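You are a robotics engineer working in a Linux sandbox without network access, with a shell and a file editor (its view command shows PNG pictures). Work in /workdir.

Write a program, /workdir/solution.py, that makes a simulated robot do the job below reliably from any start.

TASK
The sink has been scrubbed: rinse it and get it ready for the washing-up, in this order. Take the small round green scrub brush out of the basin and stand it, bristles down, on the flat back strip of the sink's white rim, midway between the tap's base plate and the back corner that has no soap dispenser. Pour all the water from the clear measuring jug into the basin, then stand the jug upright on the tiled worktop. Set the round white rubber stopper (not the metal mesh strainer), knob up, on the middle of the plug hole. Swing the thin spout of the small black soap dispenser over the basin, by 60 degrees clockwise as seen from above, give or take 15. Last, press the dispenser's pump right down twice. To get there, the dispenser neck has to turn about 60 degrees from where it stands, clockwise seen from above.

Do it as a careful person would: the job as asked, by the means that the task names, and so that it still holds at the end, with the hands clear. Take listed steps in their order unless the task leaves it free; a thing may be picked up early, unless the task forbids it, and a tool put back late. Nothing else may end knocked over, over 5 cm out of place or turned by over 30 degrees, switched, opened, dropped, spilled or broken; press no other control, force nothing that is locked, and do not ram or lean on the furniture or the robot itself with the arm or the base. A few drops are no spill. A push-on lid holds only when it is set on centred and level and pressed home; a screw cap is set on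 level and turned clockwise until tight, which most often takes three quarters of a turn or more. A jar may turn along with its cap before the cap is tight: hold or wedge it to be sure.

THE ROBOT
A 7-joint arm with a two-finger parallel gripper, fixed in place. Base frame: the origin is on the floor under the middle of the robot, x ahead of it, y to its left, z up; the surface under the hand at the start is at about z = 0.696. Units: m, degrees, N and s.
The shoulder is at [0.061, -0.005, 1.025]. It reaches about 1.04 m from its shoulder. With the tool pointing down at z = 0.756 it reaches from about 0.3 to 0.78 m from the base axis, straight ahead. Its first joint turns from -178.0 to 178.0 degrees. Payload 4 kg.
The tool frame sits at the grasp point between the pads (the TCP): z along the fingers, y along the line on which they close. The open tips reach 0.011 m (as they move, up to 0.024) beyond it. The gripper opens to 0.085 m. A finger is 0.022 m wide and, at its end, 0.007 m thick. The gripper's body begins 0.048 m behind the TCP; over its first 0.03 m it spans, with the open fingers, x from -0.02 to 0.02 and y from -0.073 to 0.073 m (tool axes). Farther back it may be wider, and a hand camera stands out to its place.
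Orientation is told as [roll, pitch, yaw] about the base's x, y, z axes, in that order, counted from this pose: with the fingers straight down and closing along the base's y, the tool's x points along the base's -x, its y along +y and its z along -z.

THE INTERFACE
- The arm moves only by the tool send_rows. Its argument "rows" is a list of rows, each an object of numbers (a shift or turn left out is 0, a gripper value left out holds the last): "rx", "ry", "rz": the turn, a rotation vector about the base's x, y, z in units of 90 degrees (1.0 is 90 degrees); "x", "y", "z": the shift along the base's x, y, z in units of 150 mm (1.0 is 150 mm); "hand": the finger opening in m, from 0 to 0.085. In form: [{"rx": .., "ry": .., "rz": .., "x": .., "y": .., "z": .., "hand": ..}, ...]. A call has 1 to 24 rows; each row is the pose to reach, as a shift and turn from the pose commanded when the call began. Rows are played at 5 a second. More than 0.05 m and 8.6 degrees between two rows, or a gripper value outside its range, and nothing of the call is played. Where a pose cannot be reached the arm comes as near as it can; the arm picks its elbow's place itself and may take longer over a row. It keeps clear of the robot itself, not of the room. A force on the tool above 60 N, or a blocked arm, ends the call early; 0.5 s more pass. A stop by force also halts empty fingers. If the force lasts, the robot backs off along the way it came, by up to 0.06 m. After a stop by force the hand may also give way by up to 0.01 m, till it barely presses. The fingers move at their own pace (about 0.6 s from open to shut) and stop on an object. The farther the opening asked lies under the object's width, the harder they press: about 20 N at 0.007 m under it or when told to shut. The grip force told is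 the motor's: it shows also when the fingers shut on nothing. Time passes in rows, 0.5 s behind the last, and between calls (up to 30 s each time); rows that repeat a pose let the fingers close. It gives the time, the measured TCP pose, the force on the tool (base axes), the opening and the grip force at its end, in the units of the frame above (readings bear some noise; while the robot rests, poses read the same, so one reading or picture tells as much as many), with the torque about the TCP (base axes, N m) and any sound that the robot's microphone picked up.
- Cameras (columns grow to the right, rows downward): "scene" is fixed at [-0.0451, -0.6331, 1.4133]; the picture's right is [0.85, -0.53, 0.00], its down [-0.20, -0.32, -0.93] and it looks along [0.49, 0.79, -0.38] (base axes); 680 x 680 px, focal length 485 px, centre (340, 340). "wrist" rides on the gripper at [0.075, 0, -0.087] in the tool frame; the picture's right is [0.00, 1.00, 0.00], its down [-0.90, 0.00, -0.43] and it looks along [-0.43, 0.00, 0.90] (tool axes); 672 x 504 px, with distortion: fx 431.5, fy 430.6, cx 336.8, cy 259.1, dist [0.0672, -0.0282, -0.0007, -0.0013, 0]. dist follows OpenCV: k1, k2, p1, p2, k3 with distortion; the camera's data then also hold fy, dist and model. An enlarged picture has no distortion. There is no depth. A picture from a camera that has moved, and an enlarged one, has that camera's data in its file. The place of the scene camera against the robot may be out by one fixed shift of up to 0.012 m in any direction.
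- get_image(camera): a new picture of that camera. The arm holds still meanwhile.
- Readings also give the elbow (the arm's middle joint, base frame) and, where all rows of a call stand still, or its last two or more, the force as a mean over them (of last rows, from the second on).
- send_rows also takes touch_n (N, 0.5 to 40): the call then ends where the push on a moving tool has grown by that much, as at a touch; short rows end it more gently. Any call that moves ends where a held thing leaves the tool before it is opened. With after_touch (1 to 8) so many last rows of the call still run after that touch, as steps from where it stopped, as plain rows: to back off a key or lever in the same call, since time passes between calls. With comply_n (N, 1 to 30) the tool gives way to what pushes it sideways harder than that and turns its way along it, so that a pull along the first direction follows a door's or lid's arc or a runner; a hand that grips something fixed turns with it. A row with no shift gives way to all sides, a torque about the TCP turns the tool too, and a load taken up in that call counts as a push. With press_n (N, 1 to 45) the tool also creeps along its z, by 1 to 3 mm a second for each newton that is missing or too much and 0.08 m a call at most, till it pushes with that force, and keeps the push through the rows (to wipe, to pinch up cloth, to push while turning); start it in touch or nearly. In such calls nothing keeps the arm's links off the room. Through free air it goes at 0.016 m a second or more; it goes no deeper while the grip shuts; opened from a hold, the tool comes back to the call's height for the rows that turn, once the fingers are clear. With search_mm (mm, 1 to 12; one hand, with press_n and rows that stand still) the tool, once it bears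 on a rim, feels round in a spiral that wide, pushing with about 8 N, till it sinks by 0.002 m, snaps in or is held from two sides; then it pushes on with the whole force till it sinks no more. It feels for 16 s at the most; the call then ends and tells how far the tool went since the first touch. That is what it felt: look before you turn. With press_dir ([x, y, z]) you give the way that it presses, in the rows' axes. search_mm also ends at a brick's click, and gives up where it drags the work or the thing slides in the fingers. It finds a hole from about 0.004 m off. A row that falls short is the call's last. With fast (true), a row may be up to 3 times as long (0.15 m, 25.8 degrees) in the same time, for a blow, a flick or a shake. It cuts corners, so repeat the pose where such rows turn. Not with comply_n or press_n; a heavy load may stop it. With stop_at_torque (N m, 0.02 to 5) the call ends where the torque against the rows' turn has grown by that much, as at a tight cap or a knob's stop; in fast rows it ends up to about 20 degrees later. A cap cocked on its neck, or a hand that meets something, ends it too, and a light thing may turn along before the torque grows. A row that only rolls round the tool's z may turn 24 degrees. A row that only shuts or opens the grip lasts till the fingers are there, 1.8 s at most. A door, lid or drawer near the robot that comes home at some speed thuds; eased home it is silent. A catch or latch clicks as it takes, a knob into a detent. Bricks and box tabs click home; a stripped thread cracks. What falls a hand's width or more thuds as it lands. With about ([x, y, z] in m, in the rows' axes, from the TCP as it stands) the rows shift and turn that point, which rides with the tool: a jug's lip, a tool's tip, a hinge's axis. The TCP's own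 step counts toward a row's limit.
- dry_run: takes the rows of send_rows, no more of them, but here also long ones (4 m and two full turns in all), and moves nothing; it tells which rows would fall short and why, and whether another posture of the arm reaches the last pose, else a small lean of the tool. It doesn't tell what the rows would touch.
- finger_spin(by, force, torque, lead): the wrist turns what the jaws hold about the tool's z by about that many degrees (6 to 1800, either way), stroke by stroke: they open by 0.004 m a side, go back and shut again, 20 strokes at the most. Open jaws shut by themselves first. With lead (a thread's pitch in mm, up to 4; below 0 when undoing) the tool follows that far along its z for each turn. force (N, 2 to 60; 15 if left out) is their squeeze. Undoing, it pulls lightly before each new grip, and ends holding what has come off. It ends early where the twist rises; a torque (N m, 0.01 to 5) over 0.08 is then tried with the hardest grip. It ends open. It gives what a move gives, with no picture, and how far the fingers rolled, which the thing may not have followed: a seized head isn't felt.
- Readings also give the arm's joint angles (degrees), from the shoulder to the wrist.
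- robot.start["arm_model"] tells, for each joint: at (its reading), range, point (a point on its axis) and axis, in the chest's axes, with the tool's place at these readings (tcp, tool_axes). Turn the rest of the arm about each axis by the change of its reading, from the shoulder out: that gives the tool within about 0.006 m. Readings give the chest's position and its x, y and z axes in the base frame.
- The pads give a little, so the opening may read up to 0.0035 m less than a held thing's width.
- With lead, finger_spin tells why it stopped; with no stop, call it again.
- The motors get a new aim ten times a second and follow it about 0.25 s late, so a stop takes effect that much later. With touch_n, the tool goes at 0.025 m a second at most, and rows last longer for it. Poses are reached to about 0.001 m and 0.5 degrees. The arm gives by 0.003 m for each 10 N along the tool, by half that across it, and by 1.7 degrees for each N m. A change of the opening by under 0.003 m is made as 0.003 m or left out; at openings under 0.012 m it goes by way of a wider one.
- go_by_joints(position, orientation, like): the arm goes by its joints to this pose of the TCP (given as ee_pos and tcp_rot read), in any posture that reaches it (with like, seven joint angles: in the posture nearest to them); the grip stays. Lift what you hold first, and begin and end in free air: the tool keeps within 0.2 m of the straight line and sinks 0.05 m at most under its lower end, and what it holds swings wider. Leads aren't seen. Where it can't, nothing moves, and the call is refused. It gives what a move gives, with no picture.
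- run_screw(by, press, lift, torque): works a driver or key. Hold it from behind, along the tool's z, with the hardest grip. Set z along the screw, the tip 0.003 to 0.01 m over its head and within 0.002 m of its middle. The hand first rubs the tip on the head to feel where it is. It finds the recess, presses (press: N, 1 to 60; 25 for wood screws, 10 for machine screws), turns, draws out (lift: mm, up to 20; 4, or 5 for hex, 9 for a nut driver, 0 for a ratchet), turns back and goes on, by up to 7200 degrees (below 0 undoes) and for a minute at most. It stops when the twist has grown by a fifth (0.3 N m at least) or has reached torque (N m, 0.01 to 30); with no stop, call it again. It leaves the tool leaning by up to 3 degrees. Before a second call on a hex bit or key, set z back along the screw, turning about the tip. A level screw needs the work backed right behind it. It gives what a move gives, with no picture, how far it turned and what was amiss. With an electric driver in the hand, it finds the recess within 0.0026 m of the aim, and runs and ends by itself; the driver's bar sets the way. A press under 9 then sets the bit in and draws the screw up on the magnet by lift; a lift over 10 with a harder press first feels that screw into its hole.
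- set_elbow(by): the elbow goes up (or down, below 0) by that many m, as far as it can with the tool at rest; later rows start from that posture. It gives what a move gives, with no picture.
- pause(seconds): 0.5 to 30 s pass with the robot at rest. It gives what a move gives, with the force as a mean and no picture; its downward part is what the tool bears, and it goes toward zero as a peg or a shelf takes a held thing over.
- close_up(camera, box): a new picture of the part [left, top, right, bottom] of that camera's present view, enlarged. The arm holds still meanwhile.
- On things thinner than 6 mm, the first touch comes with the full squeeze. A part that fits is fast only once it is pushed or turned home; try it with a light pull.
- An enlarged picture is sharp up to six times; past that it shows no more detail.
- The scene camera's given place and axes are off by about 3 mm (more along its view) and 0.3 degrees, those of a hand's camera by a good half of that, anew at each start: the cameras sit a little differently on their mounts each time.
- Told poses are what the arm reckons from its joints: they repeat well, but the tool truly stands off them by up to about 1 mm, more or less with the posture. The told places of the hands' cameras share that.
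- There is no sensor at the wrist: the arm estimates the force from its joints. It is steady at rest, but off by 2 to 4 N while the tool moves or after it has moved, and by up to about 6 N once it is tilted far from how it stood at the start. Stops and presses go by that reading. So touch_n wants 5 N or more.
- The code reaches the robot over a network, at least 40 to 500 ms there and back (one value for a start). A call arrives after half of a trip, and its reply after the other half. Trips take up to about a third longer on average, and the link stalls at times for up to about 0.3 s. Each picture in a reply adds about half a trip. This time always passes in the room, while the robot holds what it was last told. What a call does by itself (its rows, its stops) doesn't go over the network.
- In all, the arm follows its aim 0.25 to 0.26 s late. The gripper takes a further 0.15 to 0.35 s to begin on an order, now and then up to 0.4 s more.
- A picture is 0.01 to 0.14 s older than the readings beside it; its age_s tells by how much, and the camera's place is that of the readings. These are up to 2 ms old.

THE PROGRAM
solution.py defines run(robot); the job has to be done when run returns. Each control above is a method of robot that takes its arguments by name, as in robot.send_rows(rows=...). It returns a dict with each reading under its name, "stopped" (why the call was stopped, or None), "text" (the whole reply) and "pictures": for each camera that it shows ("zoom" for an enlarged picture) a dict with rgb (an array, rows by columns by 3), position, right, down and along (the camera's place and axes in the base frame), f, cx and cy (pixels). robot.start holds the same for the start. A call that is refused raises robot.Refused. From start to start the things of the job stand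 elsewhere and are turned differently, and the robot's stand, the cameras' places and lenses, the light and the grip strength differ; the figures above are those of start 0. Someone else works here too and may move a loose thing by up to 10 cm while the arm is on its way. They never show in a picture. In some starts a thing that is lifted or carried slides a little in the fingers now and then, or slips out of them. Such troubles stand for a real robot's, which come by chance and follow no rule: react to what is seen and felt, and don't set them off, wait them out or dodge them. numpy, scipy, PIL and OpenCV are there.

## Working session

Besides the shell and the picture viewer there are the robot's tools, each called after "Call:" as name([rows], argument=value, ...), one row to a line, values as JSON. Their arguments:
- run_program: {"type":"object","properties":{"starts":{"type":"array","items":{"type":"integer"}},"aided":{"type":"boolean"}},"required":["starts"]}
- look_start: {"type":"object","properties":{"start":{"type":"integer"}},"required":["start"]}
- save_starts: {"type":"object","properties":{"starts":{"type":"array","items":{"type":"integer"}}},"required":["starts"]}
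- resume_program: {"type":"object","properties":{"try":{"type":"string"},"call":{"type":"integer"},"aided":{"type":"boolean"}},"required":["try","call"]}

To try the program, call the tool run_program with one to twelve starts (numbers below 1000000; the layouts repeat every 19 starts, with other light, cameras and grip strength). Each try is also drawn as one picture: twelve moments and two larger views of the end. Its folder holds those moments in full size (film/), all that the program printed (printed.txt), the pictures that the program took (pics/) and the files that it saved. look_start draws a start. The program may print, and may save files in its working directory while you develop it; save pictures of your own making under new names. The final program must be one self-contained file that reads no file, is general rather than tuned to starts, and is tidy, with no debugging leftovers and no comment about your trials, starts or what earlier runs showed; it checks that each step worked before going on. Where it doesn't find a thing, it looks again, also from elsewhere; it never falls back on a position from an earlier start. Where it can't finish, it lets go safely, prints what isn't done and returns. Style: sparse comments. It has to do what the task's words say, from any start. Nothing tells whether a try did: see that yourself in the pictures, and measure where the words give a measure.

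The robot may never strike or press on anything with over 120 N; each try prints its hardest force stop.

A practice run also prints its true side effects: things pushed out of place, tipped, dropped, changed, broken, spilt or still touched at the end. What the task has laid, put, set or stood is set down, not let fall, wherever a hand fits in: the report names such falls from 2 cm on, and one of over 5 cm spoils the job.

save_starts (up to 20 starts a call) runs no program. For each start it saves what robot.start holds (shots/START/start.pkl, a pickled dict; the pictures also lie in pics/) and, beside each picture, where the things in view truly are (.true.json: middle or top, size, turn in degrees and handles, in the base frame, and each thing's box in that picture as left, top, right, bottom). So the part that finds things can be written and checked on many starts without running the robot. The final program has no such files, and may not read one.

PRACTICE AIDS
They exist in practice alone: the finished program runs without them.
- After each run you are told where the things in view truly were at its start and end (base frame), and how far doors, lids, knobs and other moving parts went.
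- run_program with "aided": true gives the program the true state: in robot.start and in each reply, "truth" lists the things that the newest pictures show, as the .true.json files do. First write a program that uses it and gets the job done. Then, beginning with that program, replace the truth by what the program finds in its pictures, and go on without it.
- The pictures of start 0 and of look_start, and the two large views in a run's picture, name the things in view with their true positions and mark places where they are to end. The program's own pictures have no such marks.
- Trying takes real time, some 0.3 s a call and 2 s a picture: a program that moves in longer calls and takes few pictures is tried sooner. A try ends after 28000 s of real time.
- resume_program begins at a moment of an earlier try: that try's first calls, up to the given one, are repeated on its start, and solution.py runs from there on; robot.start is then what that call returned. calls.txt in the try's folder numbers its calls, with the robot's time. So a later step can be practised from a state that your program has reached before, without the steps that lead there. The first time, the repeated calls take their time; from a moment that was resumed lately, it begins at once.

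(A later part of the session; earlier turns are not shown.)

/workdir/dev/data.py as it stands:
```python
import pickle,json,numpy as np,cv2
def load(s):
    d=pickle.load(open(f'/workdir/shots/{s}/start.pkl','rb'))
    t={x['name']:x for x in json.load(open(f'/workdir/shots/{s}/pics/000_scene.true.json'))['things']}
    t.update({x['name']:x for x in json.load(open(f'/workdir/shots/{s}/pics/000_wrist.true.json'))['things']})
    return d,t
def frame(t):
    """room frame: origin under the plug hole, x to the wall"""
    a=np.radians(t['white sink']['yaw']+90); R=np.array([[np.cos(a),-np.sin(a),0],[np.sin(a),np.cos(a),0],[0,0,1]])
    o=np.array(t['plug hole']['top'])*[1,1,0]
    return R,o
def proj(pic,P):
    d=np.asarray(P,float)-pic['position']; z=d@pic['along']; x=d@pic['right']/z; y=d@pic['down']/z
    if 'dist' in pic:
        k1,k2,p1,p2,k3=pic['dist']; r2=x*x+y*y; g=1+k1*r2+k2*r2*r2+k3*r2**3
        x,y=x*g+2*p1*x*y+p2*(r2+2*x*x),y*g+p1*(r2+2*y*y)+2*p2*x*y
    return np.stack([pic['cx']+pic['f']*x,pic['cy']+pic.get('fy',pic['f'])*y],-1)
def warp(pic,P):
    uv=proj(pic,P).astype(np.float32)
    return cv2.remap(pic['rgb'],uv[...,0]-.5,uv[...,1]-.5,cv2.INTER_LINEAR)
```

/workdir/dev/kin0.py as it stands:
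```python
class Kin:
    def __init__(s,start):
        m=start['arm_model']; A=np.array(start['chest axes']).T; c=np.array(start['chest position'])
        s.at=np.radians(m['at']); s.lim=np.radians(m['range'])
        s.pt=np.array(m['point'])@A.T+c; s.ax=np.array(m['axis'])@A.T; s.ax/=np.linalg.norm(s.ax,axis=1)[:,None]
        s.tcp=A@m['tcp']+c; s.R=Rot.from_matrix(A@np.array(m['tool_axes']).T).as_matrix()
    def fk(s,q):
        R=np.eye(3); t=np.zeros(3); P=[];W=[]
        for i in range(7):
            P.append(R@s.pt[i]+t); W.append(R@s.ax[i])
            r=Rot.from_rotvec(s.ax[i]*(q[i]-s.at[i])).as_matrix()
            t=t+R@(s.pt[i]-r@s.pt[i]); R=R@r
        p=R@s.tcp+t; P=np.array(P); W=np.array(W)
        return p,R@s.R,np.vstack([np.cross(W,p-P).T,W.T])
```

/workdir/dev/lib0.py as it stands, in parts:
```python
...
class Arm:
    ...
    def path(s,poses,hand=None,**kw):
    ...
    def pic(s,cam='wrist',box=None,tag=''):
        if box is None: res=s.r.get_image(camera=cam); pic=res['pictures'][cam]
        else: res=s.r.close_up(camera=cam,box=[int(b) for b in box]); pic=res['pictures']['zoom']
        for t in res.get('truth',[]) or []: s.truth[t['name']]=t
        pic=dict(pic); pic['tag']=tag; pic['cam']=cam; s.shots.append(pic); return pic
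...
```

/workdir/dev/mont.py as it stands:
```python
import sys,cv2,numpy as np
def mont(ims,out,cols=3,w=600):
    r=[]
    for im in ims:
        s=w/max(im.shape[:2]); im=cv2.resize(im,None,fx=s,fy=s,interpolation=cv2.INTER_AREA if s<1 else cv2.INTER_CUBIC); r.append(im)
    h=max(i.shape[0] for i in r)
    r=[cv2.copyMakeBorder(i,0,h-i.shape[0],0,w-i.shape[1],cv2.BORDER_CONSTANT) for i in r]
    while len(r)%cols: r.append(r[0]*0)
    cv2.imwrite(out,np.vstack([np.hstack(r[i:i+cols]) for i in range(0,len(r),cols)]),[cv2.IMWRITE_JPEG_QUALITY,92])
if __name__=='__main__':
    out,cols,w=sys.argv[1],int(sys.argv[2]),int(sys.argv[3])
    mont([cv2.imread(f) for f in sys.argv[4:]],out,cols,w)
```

```bash
cd /workdir && grep -E "joints t|wanted|refused" runs/003_start12/printed.txt | cut -c1-130; cat > dev/m2.py <<'EOF'
exec(open('dev/lib0.py').read()); exec(open('dev/kin0.py').read())
np.set_printoptions(precision=1,suppress=True,linewidth=150)
st=pickle.load(open('shots/12/start.pkl','rb')); k=Kin(st)
m,log=pickle.load(open('runs/003_start12/log.pkl','rb'))
for a,b in zip(log,log[1:]):
    if b[0]!='rows': print(b[0]); continue
    q=np.radians(a[3]['joint angles']); q0=q.copy(); qb=np.radians(b[3]['joint angles'])
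    p0,R0,_=k.fk(q); p1,R1,_=k.fk(qb); w=Rot.from_matrix(R1@R0.T).as_rotvec()
    for t in np.linspace(0,1,9)[1:]:
        for it in range(3):
            p,R,J=k.fk(q); e=np.r_[p0+(p1-p0)*t-p,Rot.from_matrix(Rot.from_rotvec(w*t).as_matrix()@R0@R.T).as_rotvec()]
            q=q+np.linalg.pinv(J)@e
    print(np.degrees(qb),' d',np.degrees(qb-q0),' err',np.degrees(qb-q),'fk',(p1-b[3]['ee_pos'])*1000)
EOF
python3 dev/m2.py
```

```text
joints t 3.7 [0.3893, 0.1213, 1.1342] [-0.1, 0.1, -59.8] q [21.2, 5.0, 1.5, 85.0, -0.2, 90.1, 100.4] F [0.0, 1.0, -1.2] T [-0.18, 
   wanted [20, 5, 0, 85, 0, 90, 100] [0.3894 0.1212 1.1344]
joints t 20.6 [0.4538, 0.209, 1.0651] [-0.5, 4.9, -111.2] q [61.2, 20.5, 52.0, 85.0, -20.7, 80.3, 60.6] F [-1.5, 0.3, 0.2] T [-0.0
   wanted [60, 20, 50, 85, -20, 80, 60] [0.4538 0.2093 1.0654]
joints t 33.0 [0.3892, 0.1215, 1.1348] [0.0, 0.0, -60.2] q [21.0, 5.0, 1.1, 85.0, -0.1, 90.1, 99.9] F [0.6, -0.5, 0.3] T [0.1, 0.0
   wanted [20, 5, 0, 85, 0, 90, 100] [0.3894 0.1212 1.1344]
joints t 43.8 [0.3892, 0.1212, 1.1344] [0.2, 0.0, 100.1] q [22.4, 5.0, 2.8, 85.0, -0.3, 90.2, -99.6] F [0.9, 2.8, -0.5] T [-0.41, 
   wanted [20, 5, 0, 85, 0, 90, -100] [0.3893 0.1213 1.1344]
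joints t 44.8 [0.389, 0.1214, 1.1345] [0.2, -0.1, 104.9] q [22.1, 5.0, 2.4, 84.9, -0.3, 90.2, -94.8] F [-0.3, 3.5, 0.9] T [-0.49, 
   wanted [20, 5, 0, 85, 0, 90, -95] [0.3893 0.1213 1.1344]
joints t 48.0 [0.451, 0.0797, 1.0661] [7.0, 8.7, 126.6] q [-18.0, 23.5, -55.6, 84.9, 27.8, 89.1, -92.8] F [-0.1, -0.6, -1.6] T [0.
   wanted [-20, 25, -60, 85, 30, 90, -95] [0.451  0.0799 1.0658]
joints t 56.5 [0.3896, 0.1215, 1.1344] [-0.1, 0.2, 105.1] q [18.2, 5.1, -2.2, 84.9, 0.4, 90.0, -95.3] F [-0.1, 0.6, 0.3] T [-0.24,
   wanted [20, 5, 0, 85, 0, 90, -95] [0.3893 0.1213 1.1344]
joints t 69.8 [0.3369, 0.2667, 1.1756] [16.0, -25.4, 76.4] q [19.9, 5.1, -0.4, 84.8, 150.3, -90.0, 59.8] F [-0.5, 1.2, -1.4] T [-0
   wanted [20, 5, 0, 85, 150, -90, 60] [0.3369 0.2663 1.1758]
joints t 83.3 [0.392, 0.124, 1.1603] [1.2, 6.3, -100.1] q [118.3, -7.1, 95.1, 85.0, 2.5, 89.9, 57.1] F [0.9, 0.7, -0.6] T [-0.17, 
   wanted [120, -5, 100, 85, 0, 90, 60] [0.3913 0.1239 1.16  ]
joints
[ 21.2   5.    1.5  85.   -0.2  90.1 100.4]  d [0. 0. 0. 0. 0. 0. 0.]  err [0. 0. 0. 0. 0. 0. 0.] fk [-0.1 -0.6  0. ]
[ 21.2   5.    1.5  85.   -0.2  90.1 100.4]  d [0. 0. 0. 0. 0. 0. 0.]  err [0. 0. 0. 0. 0. 0. 0.] fk [-0.1 -0.6  0. ]
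[ 21.2   5.    1.5  85.   -0.2  90.1 100.4]  d [0. 0. 0. 0. 0. 0. 0.]  err [0. 0. 0. 0. 0. 0. 0.] fk [-0.1 -0.6  0. ]
[25.8  7.9 -1.8 81.8  0.2 90.5 92.6]  d [ 4.6  2.9 -3.3 -3.2  0.4  0.4 -7.8]  err [-0.2  0.  -0.3 -0.   0.   0.  -0. ] fk [-0.  -0.4 -0.3]
[30.3 11.5 -4.4 77.4  0.9 91.3 85.6]  d [ 4.5  3.6 -2.6 -4.4  0.7  0.8 -7. ]  err [-0.3  0.  -0.3 -0.   0.1  0.  -0.1] fk [-0.3 -0.7  0.2]
[34.9 15.9 -6.3 71.7  1.6 92.7 79.3]  d [ 4.6  4.4 -1.9 -5.7  0.7  1.4 -6.3]  err [-0.2  0.  -0.3 -0.   0.1  0.  -0.1] fk [-0.3  0.2 -0. ]
[39.5 20.8 -7.6 64.7  2.7 94.7 73.8]  d [ 4.6  4.9 -1.3 -7.   1.1  2.  -5.5]  err [-0.2  0.  -0.4 -0.   0.1  0.  -0.1] fk [ 0.1 -0.1  0.6]
[ 37.6  20.9 -10.5  64.8   3.6  94.6  86.8]  d [-1.9  0.1 -2.9  0.1  0.9 -0.1 13. ]  err [-0.2  0.  -0.3 -0.   0.1  0.  -0.1] fk [-0.  0. -0.]
[ 35.9  21.1 -13.4  64.7   4.7  94.6 100.1]  d [-1.7  0.2 -2.9 -0.1  1.1  0.  13.3]  err [-0.1  0.  -0.2 -0.   0.1  0.  -0.1] fk [0.  0.5 0. ]
[ 34.1  21.3 -16.3  64.7   5.7  94.7 113.4]  d [-1.8  0.2 -2.9  0.   1.   0.1 13.3]  err [-0.1  0.  -0.2 -0.   0.1  0.  -0.1] fk [-0.  -0.2 -0.1]
[ 32.3  21.6 -19.2  64.6   6.8  94.7 126.4]  d [-1.8  0.3 -2.9 -0.1  1.1  0.  13. ]  err [-0.2  0.  -0.3 -0.   0.1  0.  -0.1] fk [ 0.6  0.  -0.1]
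[ 35.9  16.3 -19.1  72.7  13.3  86.  121.8]  d [ 3.6 -5.3  0.1  8.1  6.5 -8.7 -4.6]  err [-0.1  0.  -0.1 -0.   0.   0.  -0. ] fk [0.2 0.4 0.1]
[ 39.9  11.6 -19.3  81.3  21.3  77.6 114.6]  d [ 4.  -4.7 -0.2  8.6  8.  -8.4 -7.2]  err [-0.1  0.  -0.1 -0.   0.   0.  -0. ] fk [ 0.2 -0.1 -0.2]
[ 44.3   8.5 -19.9  89.   31.1  71.5 105.1]  d [ 4.4 -3.1 -0.6  7.7  9.8 -6.1 -9.5]  err [-0.1  0.  -0.1 -0.   0.   0.  -0. ] fk [ 0.1 -0.  -0.2]
joints
[ 61.2  20.5  51.9  84.9 -20.7  80.4  60.6]  d [ 0.   0.  -0.1 -0.1  0.   0.1  0. ]  err [-0. -0. -0. -0.  0. -0. -0.] fk [-0.2  0.1  0.1]
[ 61.2  20.5  51.9  84.9 -20.7  80.4  60.6]  d [0. 0. 0. 0. 0. 0. 0.]  err [0. 0. 0. 0. 0. 0. 0.] fk [-0.2  0.1  0. ]
[ 61.2  20.5  51.9  84.9 -20.7  80.4  60.6]  d [0. 0. 0. 0. 0. 0. 0.]  err [0. 0. 0. 0. 0. 0. 0.] fk [-0.2  0.1  0. ]
[ 58.   17.9  52.1  87.9 -19.   79.4  64.7]  d [-3.2 -2.6  0.2  3.   1.7 -1.   4.1]  err [-0.5 -0.2 -0.8 -0.   0.3 -0.1 -0.3] fk [ 0.2 -0.1  0.1]
[ 55.4  16.3  54.3  90.1 -18.3  79.2  69.8]  d [-2.6 -1.6  2.2  2.2  0.7 -0.2  5.1]  err [ 0.7  0.2  1.1  0.  -0.4  0.1  0.4] fk [-0.5 -0.2  0.3]
[ 50.9  14.9  54.5  91.6 -17.3  79.   74.6]  d [-4.5 -1.4  0.2  1.5  1.  -0.2  4.8]  err [-0.6 -0.2 -0.9 -0.   0.3 -0.1 -0.3] fk [ 0.  -0.2  0.3]
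[ 45.9  14.2  54.8  92.3 -16.8  79.2  80. ]  d [-5.  -0.7  0.3  0.7  0.5  0.2  5.4]  err [-0.5 -0.2 -0.8 -0.   0.2 -0.1 -0.3] fk [-0.1 -0.  -0.3]
[54.7 15.8 57.6 91.2 -8.4 78.6 72.1]  d [ 8.8  1.6  2.8 -1.1  8.4 -0.6 -7.9]  err [ 1.2  0.4  1.9  0.  -0.7  0.1  0.8] fk [0.1 0.3 0.1]
[60.4 18.8 58.1 90.3 -0.7 79.  65.3]  d [ 5.7  3.   0.5 -0.9  7.7  0.4 -6.8]  err [-0.4 -0.2 -0.6 -0.   0.3 -0.  -0.3] fk [ 0.  -0.5 -0. ]
[64.8 23.3 58.6 89.3  5.3 80.5 60.1]  d [ 4.4  4.5  0.5 -1.   6.   1.5 -5.2]  err [-0.3 -0.1 -0.5 -0.   0.2  0.  -0.2] fk [-1.1  0.1 -0.2]
joints
joints
joints
joints
[-17.9  23.5 -55.5  84.9  27.8  89.1 -92.8]  d [0.1 0.  0.1 0.  0.  0.  0. ]  err [ 0.  -0.   0.1  0.  -0.  -0.   0. ] fk [-0.1  0.   0. ]
[-17.9  23.5 -55.5  84.9  27.8  89.1 -92.8]  d [0. 0. 0. 0. 0. 0. 0.]  err [0. 0. 0. 0. 0. 0. 0.] fk [-0.1  0.  -0.1]
[-10.3  25.5 -54.   82.2  28.3  90.8 -98. ]  d [ 7.6  2.   1.5 -2.7  0.5  1.7 -5.2]  err [ 0.4 -0.3  0.9  0.  -0.4 -0.2  0.4] fk [ 0.2 -0.1  0. ]
[  -3.7   28.2  -54.1   78.6   29.6   93.2 -103.3]  d [ 6.6  2.7 -0.1 -3.6  1.3  2.4 -5.3]  err [-0.4  0.3 -0.8 -0.   0.4  0.2 -0.4] fk [-0.4  0.2  0.4]
[   3.6   30.9  -52.2   74.2   30.2   95.3 -107.2]  d [ 7.3  2.7  1.9 -4.4  0.6  2.1 -3.9]  err [ 0.4 -0.3  0.8  0.  -0.4 -0.2  0.4] fk [ 0.3  0.3 -0. ]
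[   9.8   34.1  -52.1   69.3   31.9   98.1 -111.1]  d [ 6.2  3.2  0.1 -4.9  1.7  2.8 -3.9]  err [-0.4  0.3 -1.  -0.   0.5  0.2 -0.4] fk [ 0.2 -0.4  0.1]
joints
joints
[ 23.7   7.4  -2.9  82.1 150.8 -87.3  54.1]  d [ 3.8  2.3 -2.5 -2.7  0.5  2.7 -5.7]  err [-0.1  0.  -0.1 -0.   0.   0.  -0. ] fk [0.3 0.5 0.1]
[ 27.6  10.2  -5.   78.8 151.8 -84.9  48.6]  d [ 3.9  2.8 -2.1 -3.3  1.   2.4 -5.5]  err [-0.1  0.  -0.1 -0.   0.   0.  -0. ] fk [ 0.1  0.2 -0.1]
joints
elbow
```

```bash
cd /workdir && cat >> dev/data.py <<'EOF'
def plane(pic,origin,ex,ez,hw,z0,z1,res,grid,gain=1):
    us=np.arange(-hw,hw,res); vs=np.arange(z1,z0,-res); U,V=np.meshgrid(us,vs)
    P=np.array(origin)+U[...,None]*np.array(ex)+V[...,None]*np.array(ez)
    im=warp(pic,P)[:,:,::-1].copy()
    if gain!=1: im=np.clip((im-im.mean())*gain+128,0,255).astype(np.uint8)
    ov=im.copy()
    for g in np.arange(-1,1.5,grid):
        if -hw<g<hw: u=int(round((g+hw)/res)); cv2.line(ov,(u,0),(u,9999),(255,255,0),1); cv2.putText(im,'%g'%round(g*1000),(u+1,12),0,.4,(0,0,255),1)
        if z0<g<z1: v=int(round((z1-g)/res)); cv2.line(ov,(0,v),(9999,v),(255,255,0),1); cv2.putText(im,'%g'%round(g*1000),(0,v-1),0,.4,(0,0,255),1)
    return cv2.addWeighted(im,.7,ov,.3,0)
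EOF
cat > dev/m3.py <<'EOF'
import sys; sys.path.insert(0,'dev')
from data import *
from mont import mont
S={s['tag']:s for s in pickle.load(open('runs/002_start12/shots.pkl','rb'))}
a=np.radians(-2); ex=np.array([np.cos(a),np.sin(a),0]); ey=np.array([-np.sin(a),np.cos(a),0]); z=np.array([0,0,1.])
c=np.array([.304,.597,0])
ims=[plane(S['jug_obl'],c+z*1.047,ex,ey,.1,-.1,.1,.2/650,.01,2),
plane(S['jug'],c+z*1.047,ex,ey,.1,-.1,.1,.2/650,.01,2),
plane(S['jug'],c,ex,z,.1,.88,1.08,.2/650,.01,2),
plane(S['jug_obl'],c,ex,z,.1,.88,1.08,.2/650,.01,2)]
def side(pic,c,hw,z0,z1):
    d=np.array(c)-pic['position']; e=np.array([d[1],-d[0],0]); e/=np.linalg.norm(e)
    print('elev',np.degrees(np.arctan2((z0+z1)/2-pic['position'][2],np.hypot(*d[:2]))))
    return plane(pic,c,e,z,hw,z0,z1,2*hw/650,.01)
ims+=[side(S['disp'],[.82,-.107,0],.05,.9,1.0),side(S['br'],[.707,-.008,0],.05,.675,.775)]
mont(ims,'my/a.jpg',3,650)
EOF
python3 dev/m3.py
```

```text
elev -17.978542138735335
elev -28.17832769481309
```

View /workdir/my/a.jpg

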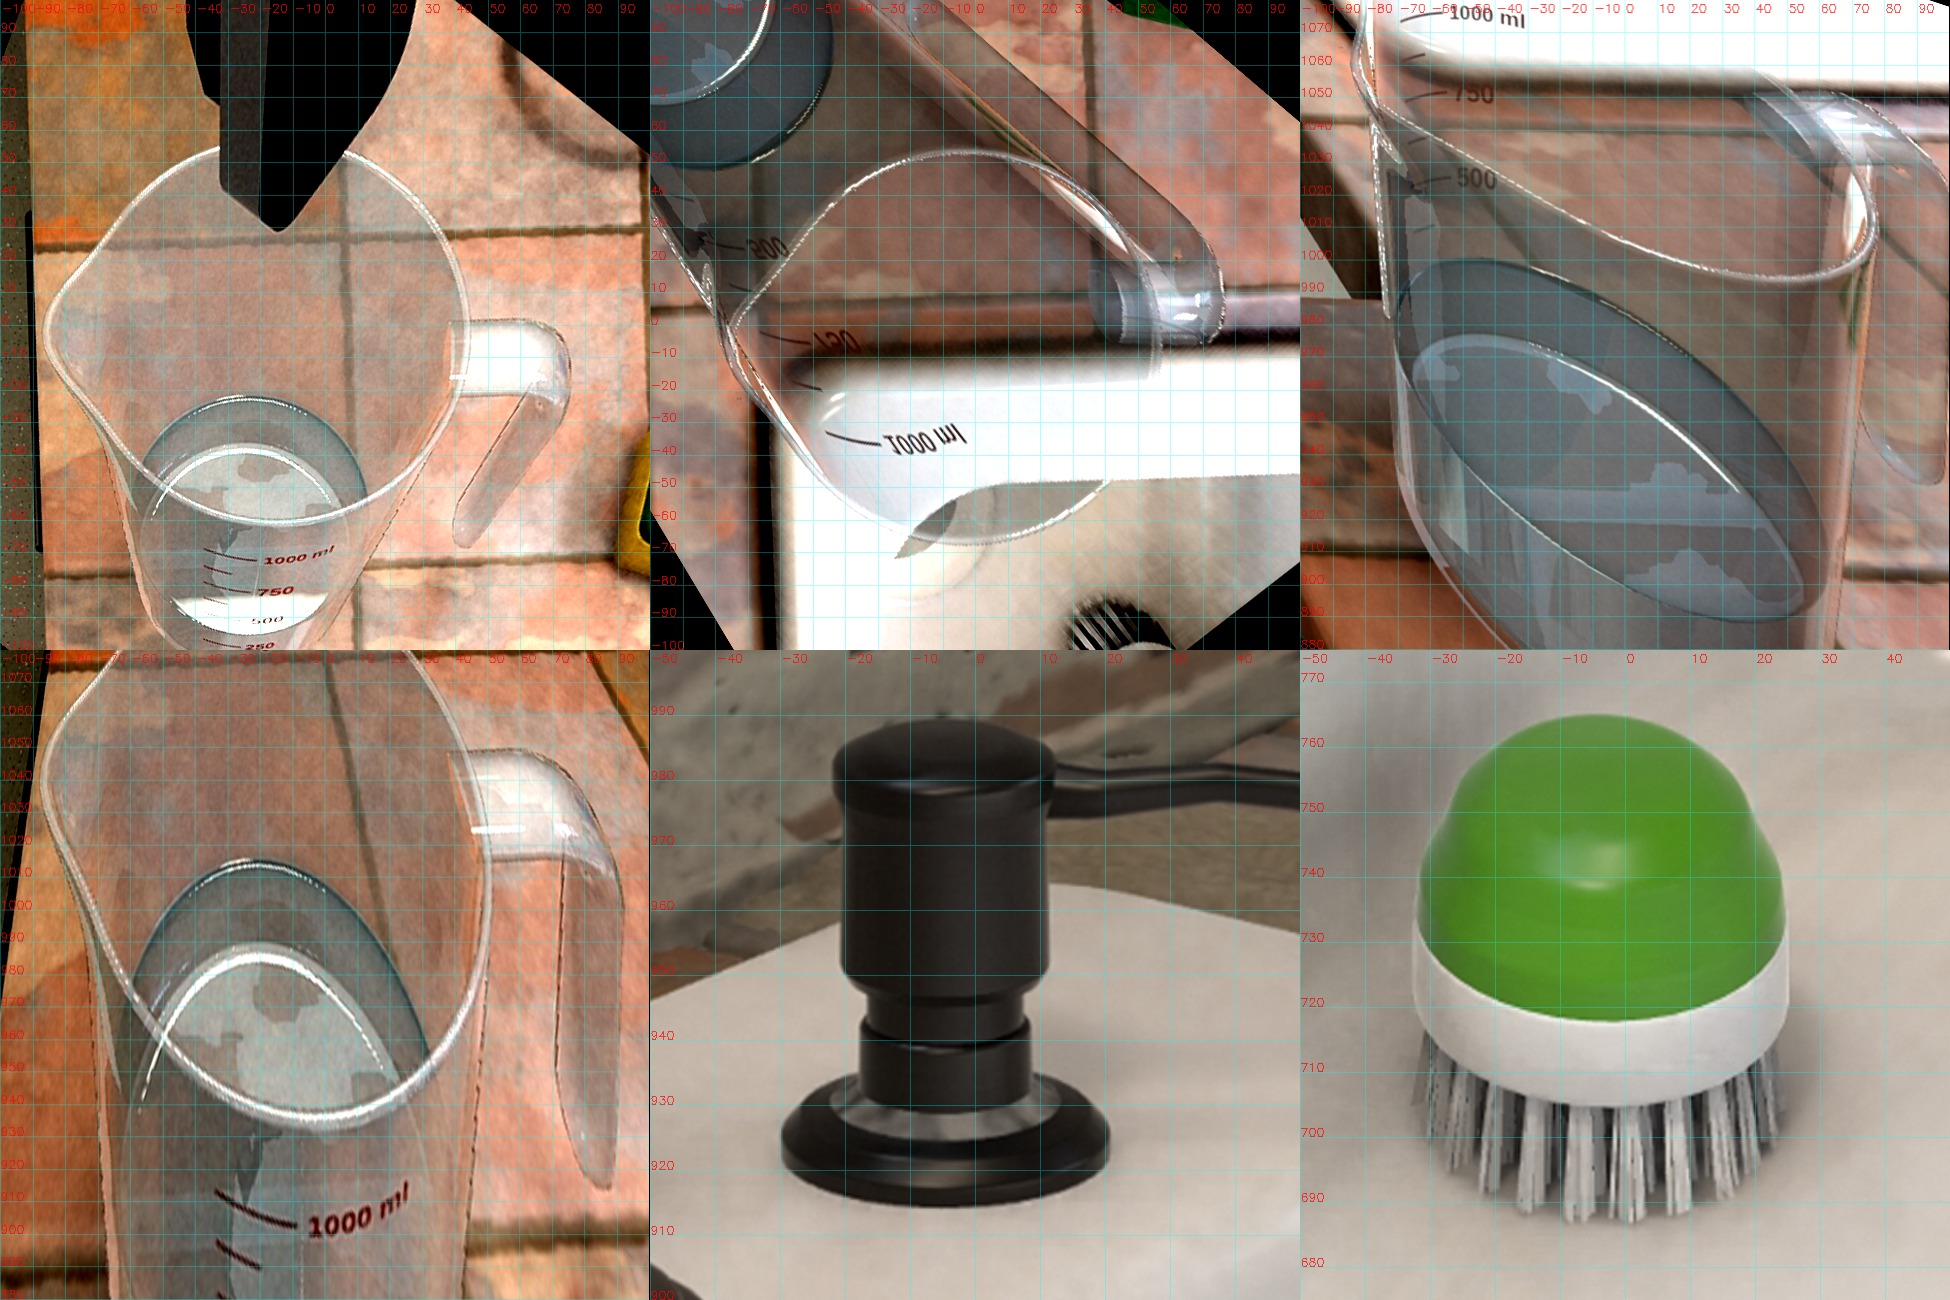

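```bash
cd /workdir && cat > dev/m4.py <<'EOF'
import sys; sys.path.insert(0,'dev')
from data import *
from mont import mont
def tri(obs):
    A=np.zeros((3,3)); b=np.zeros(3); L=[]
    for s,u,v in obs:
        d,t=load(s); p=d['pictures']['scene']
        r=p['along']+p['right']*(u-p['cx'])/p['f']+p['down']*(v-p['cy'])/p['f']; r=r/np.linalg.norm(r); c=p['position']
        M=np.eye(3)-np.outer(r,r); A+=M; b+=M@c; L.append((M,c))
    X=np.linalg.solve(A,b); return X.round(3),[round(float(np.linalg.norm(M@(X-c))),3) for M,c in L]
print('foot',tri([(0,96,535),(13,75,553),(4,268,557),(6,378,553),(8,413,520),(15,610,548),(2,452,575)]))
print('led',tri([(1,62,500),(7,390,608),(8,525,602),(9,428,613),(10,606,41),(14,135,533),(16,433,605),(17,562,601),(5,662,115)]))
print('mast top',tri([(0,8,137),(10,617,138)]))
d,t=load(0); p=d['pictures']['wrist']; R,o=frame(t)
a=plane(p,o+[0,0,.699],[0,1,0],[-1,0,0],.32,-.25,.25,.64/900,.05,2.5)
d,t=load(8); p=d['pictures']['wrist']; R,o=frame(t)
b=plane(p,o+[0,0,.915],[0,1,0],[-1,0,0],.36,-.34,.26,.72/900,.05,1.5)
mont([a,b],'my/a.jpg',2,900)
EOF
python3 dev/m4.py
```

```text
foot (array([-0.054,  0.174,  0.752]), [0.01, 0.005, 0.011, 0.009, 0.005, 0.016, 0.01])
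led (array([0.022, 0.133, 1.554]), [0.019, 0.007, 0.018, 0.024, 0.004, 0.008, 0.016, 0.091, 0.012])
mast top (array([-0.048,  0.176,  1.414]), [0.006, 0.006])
```

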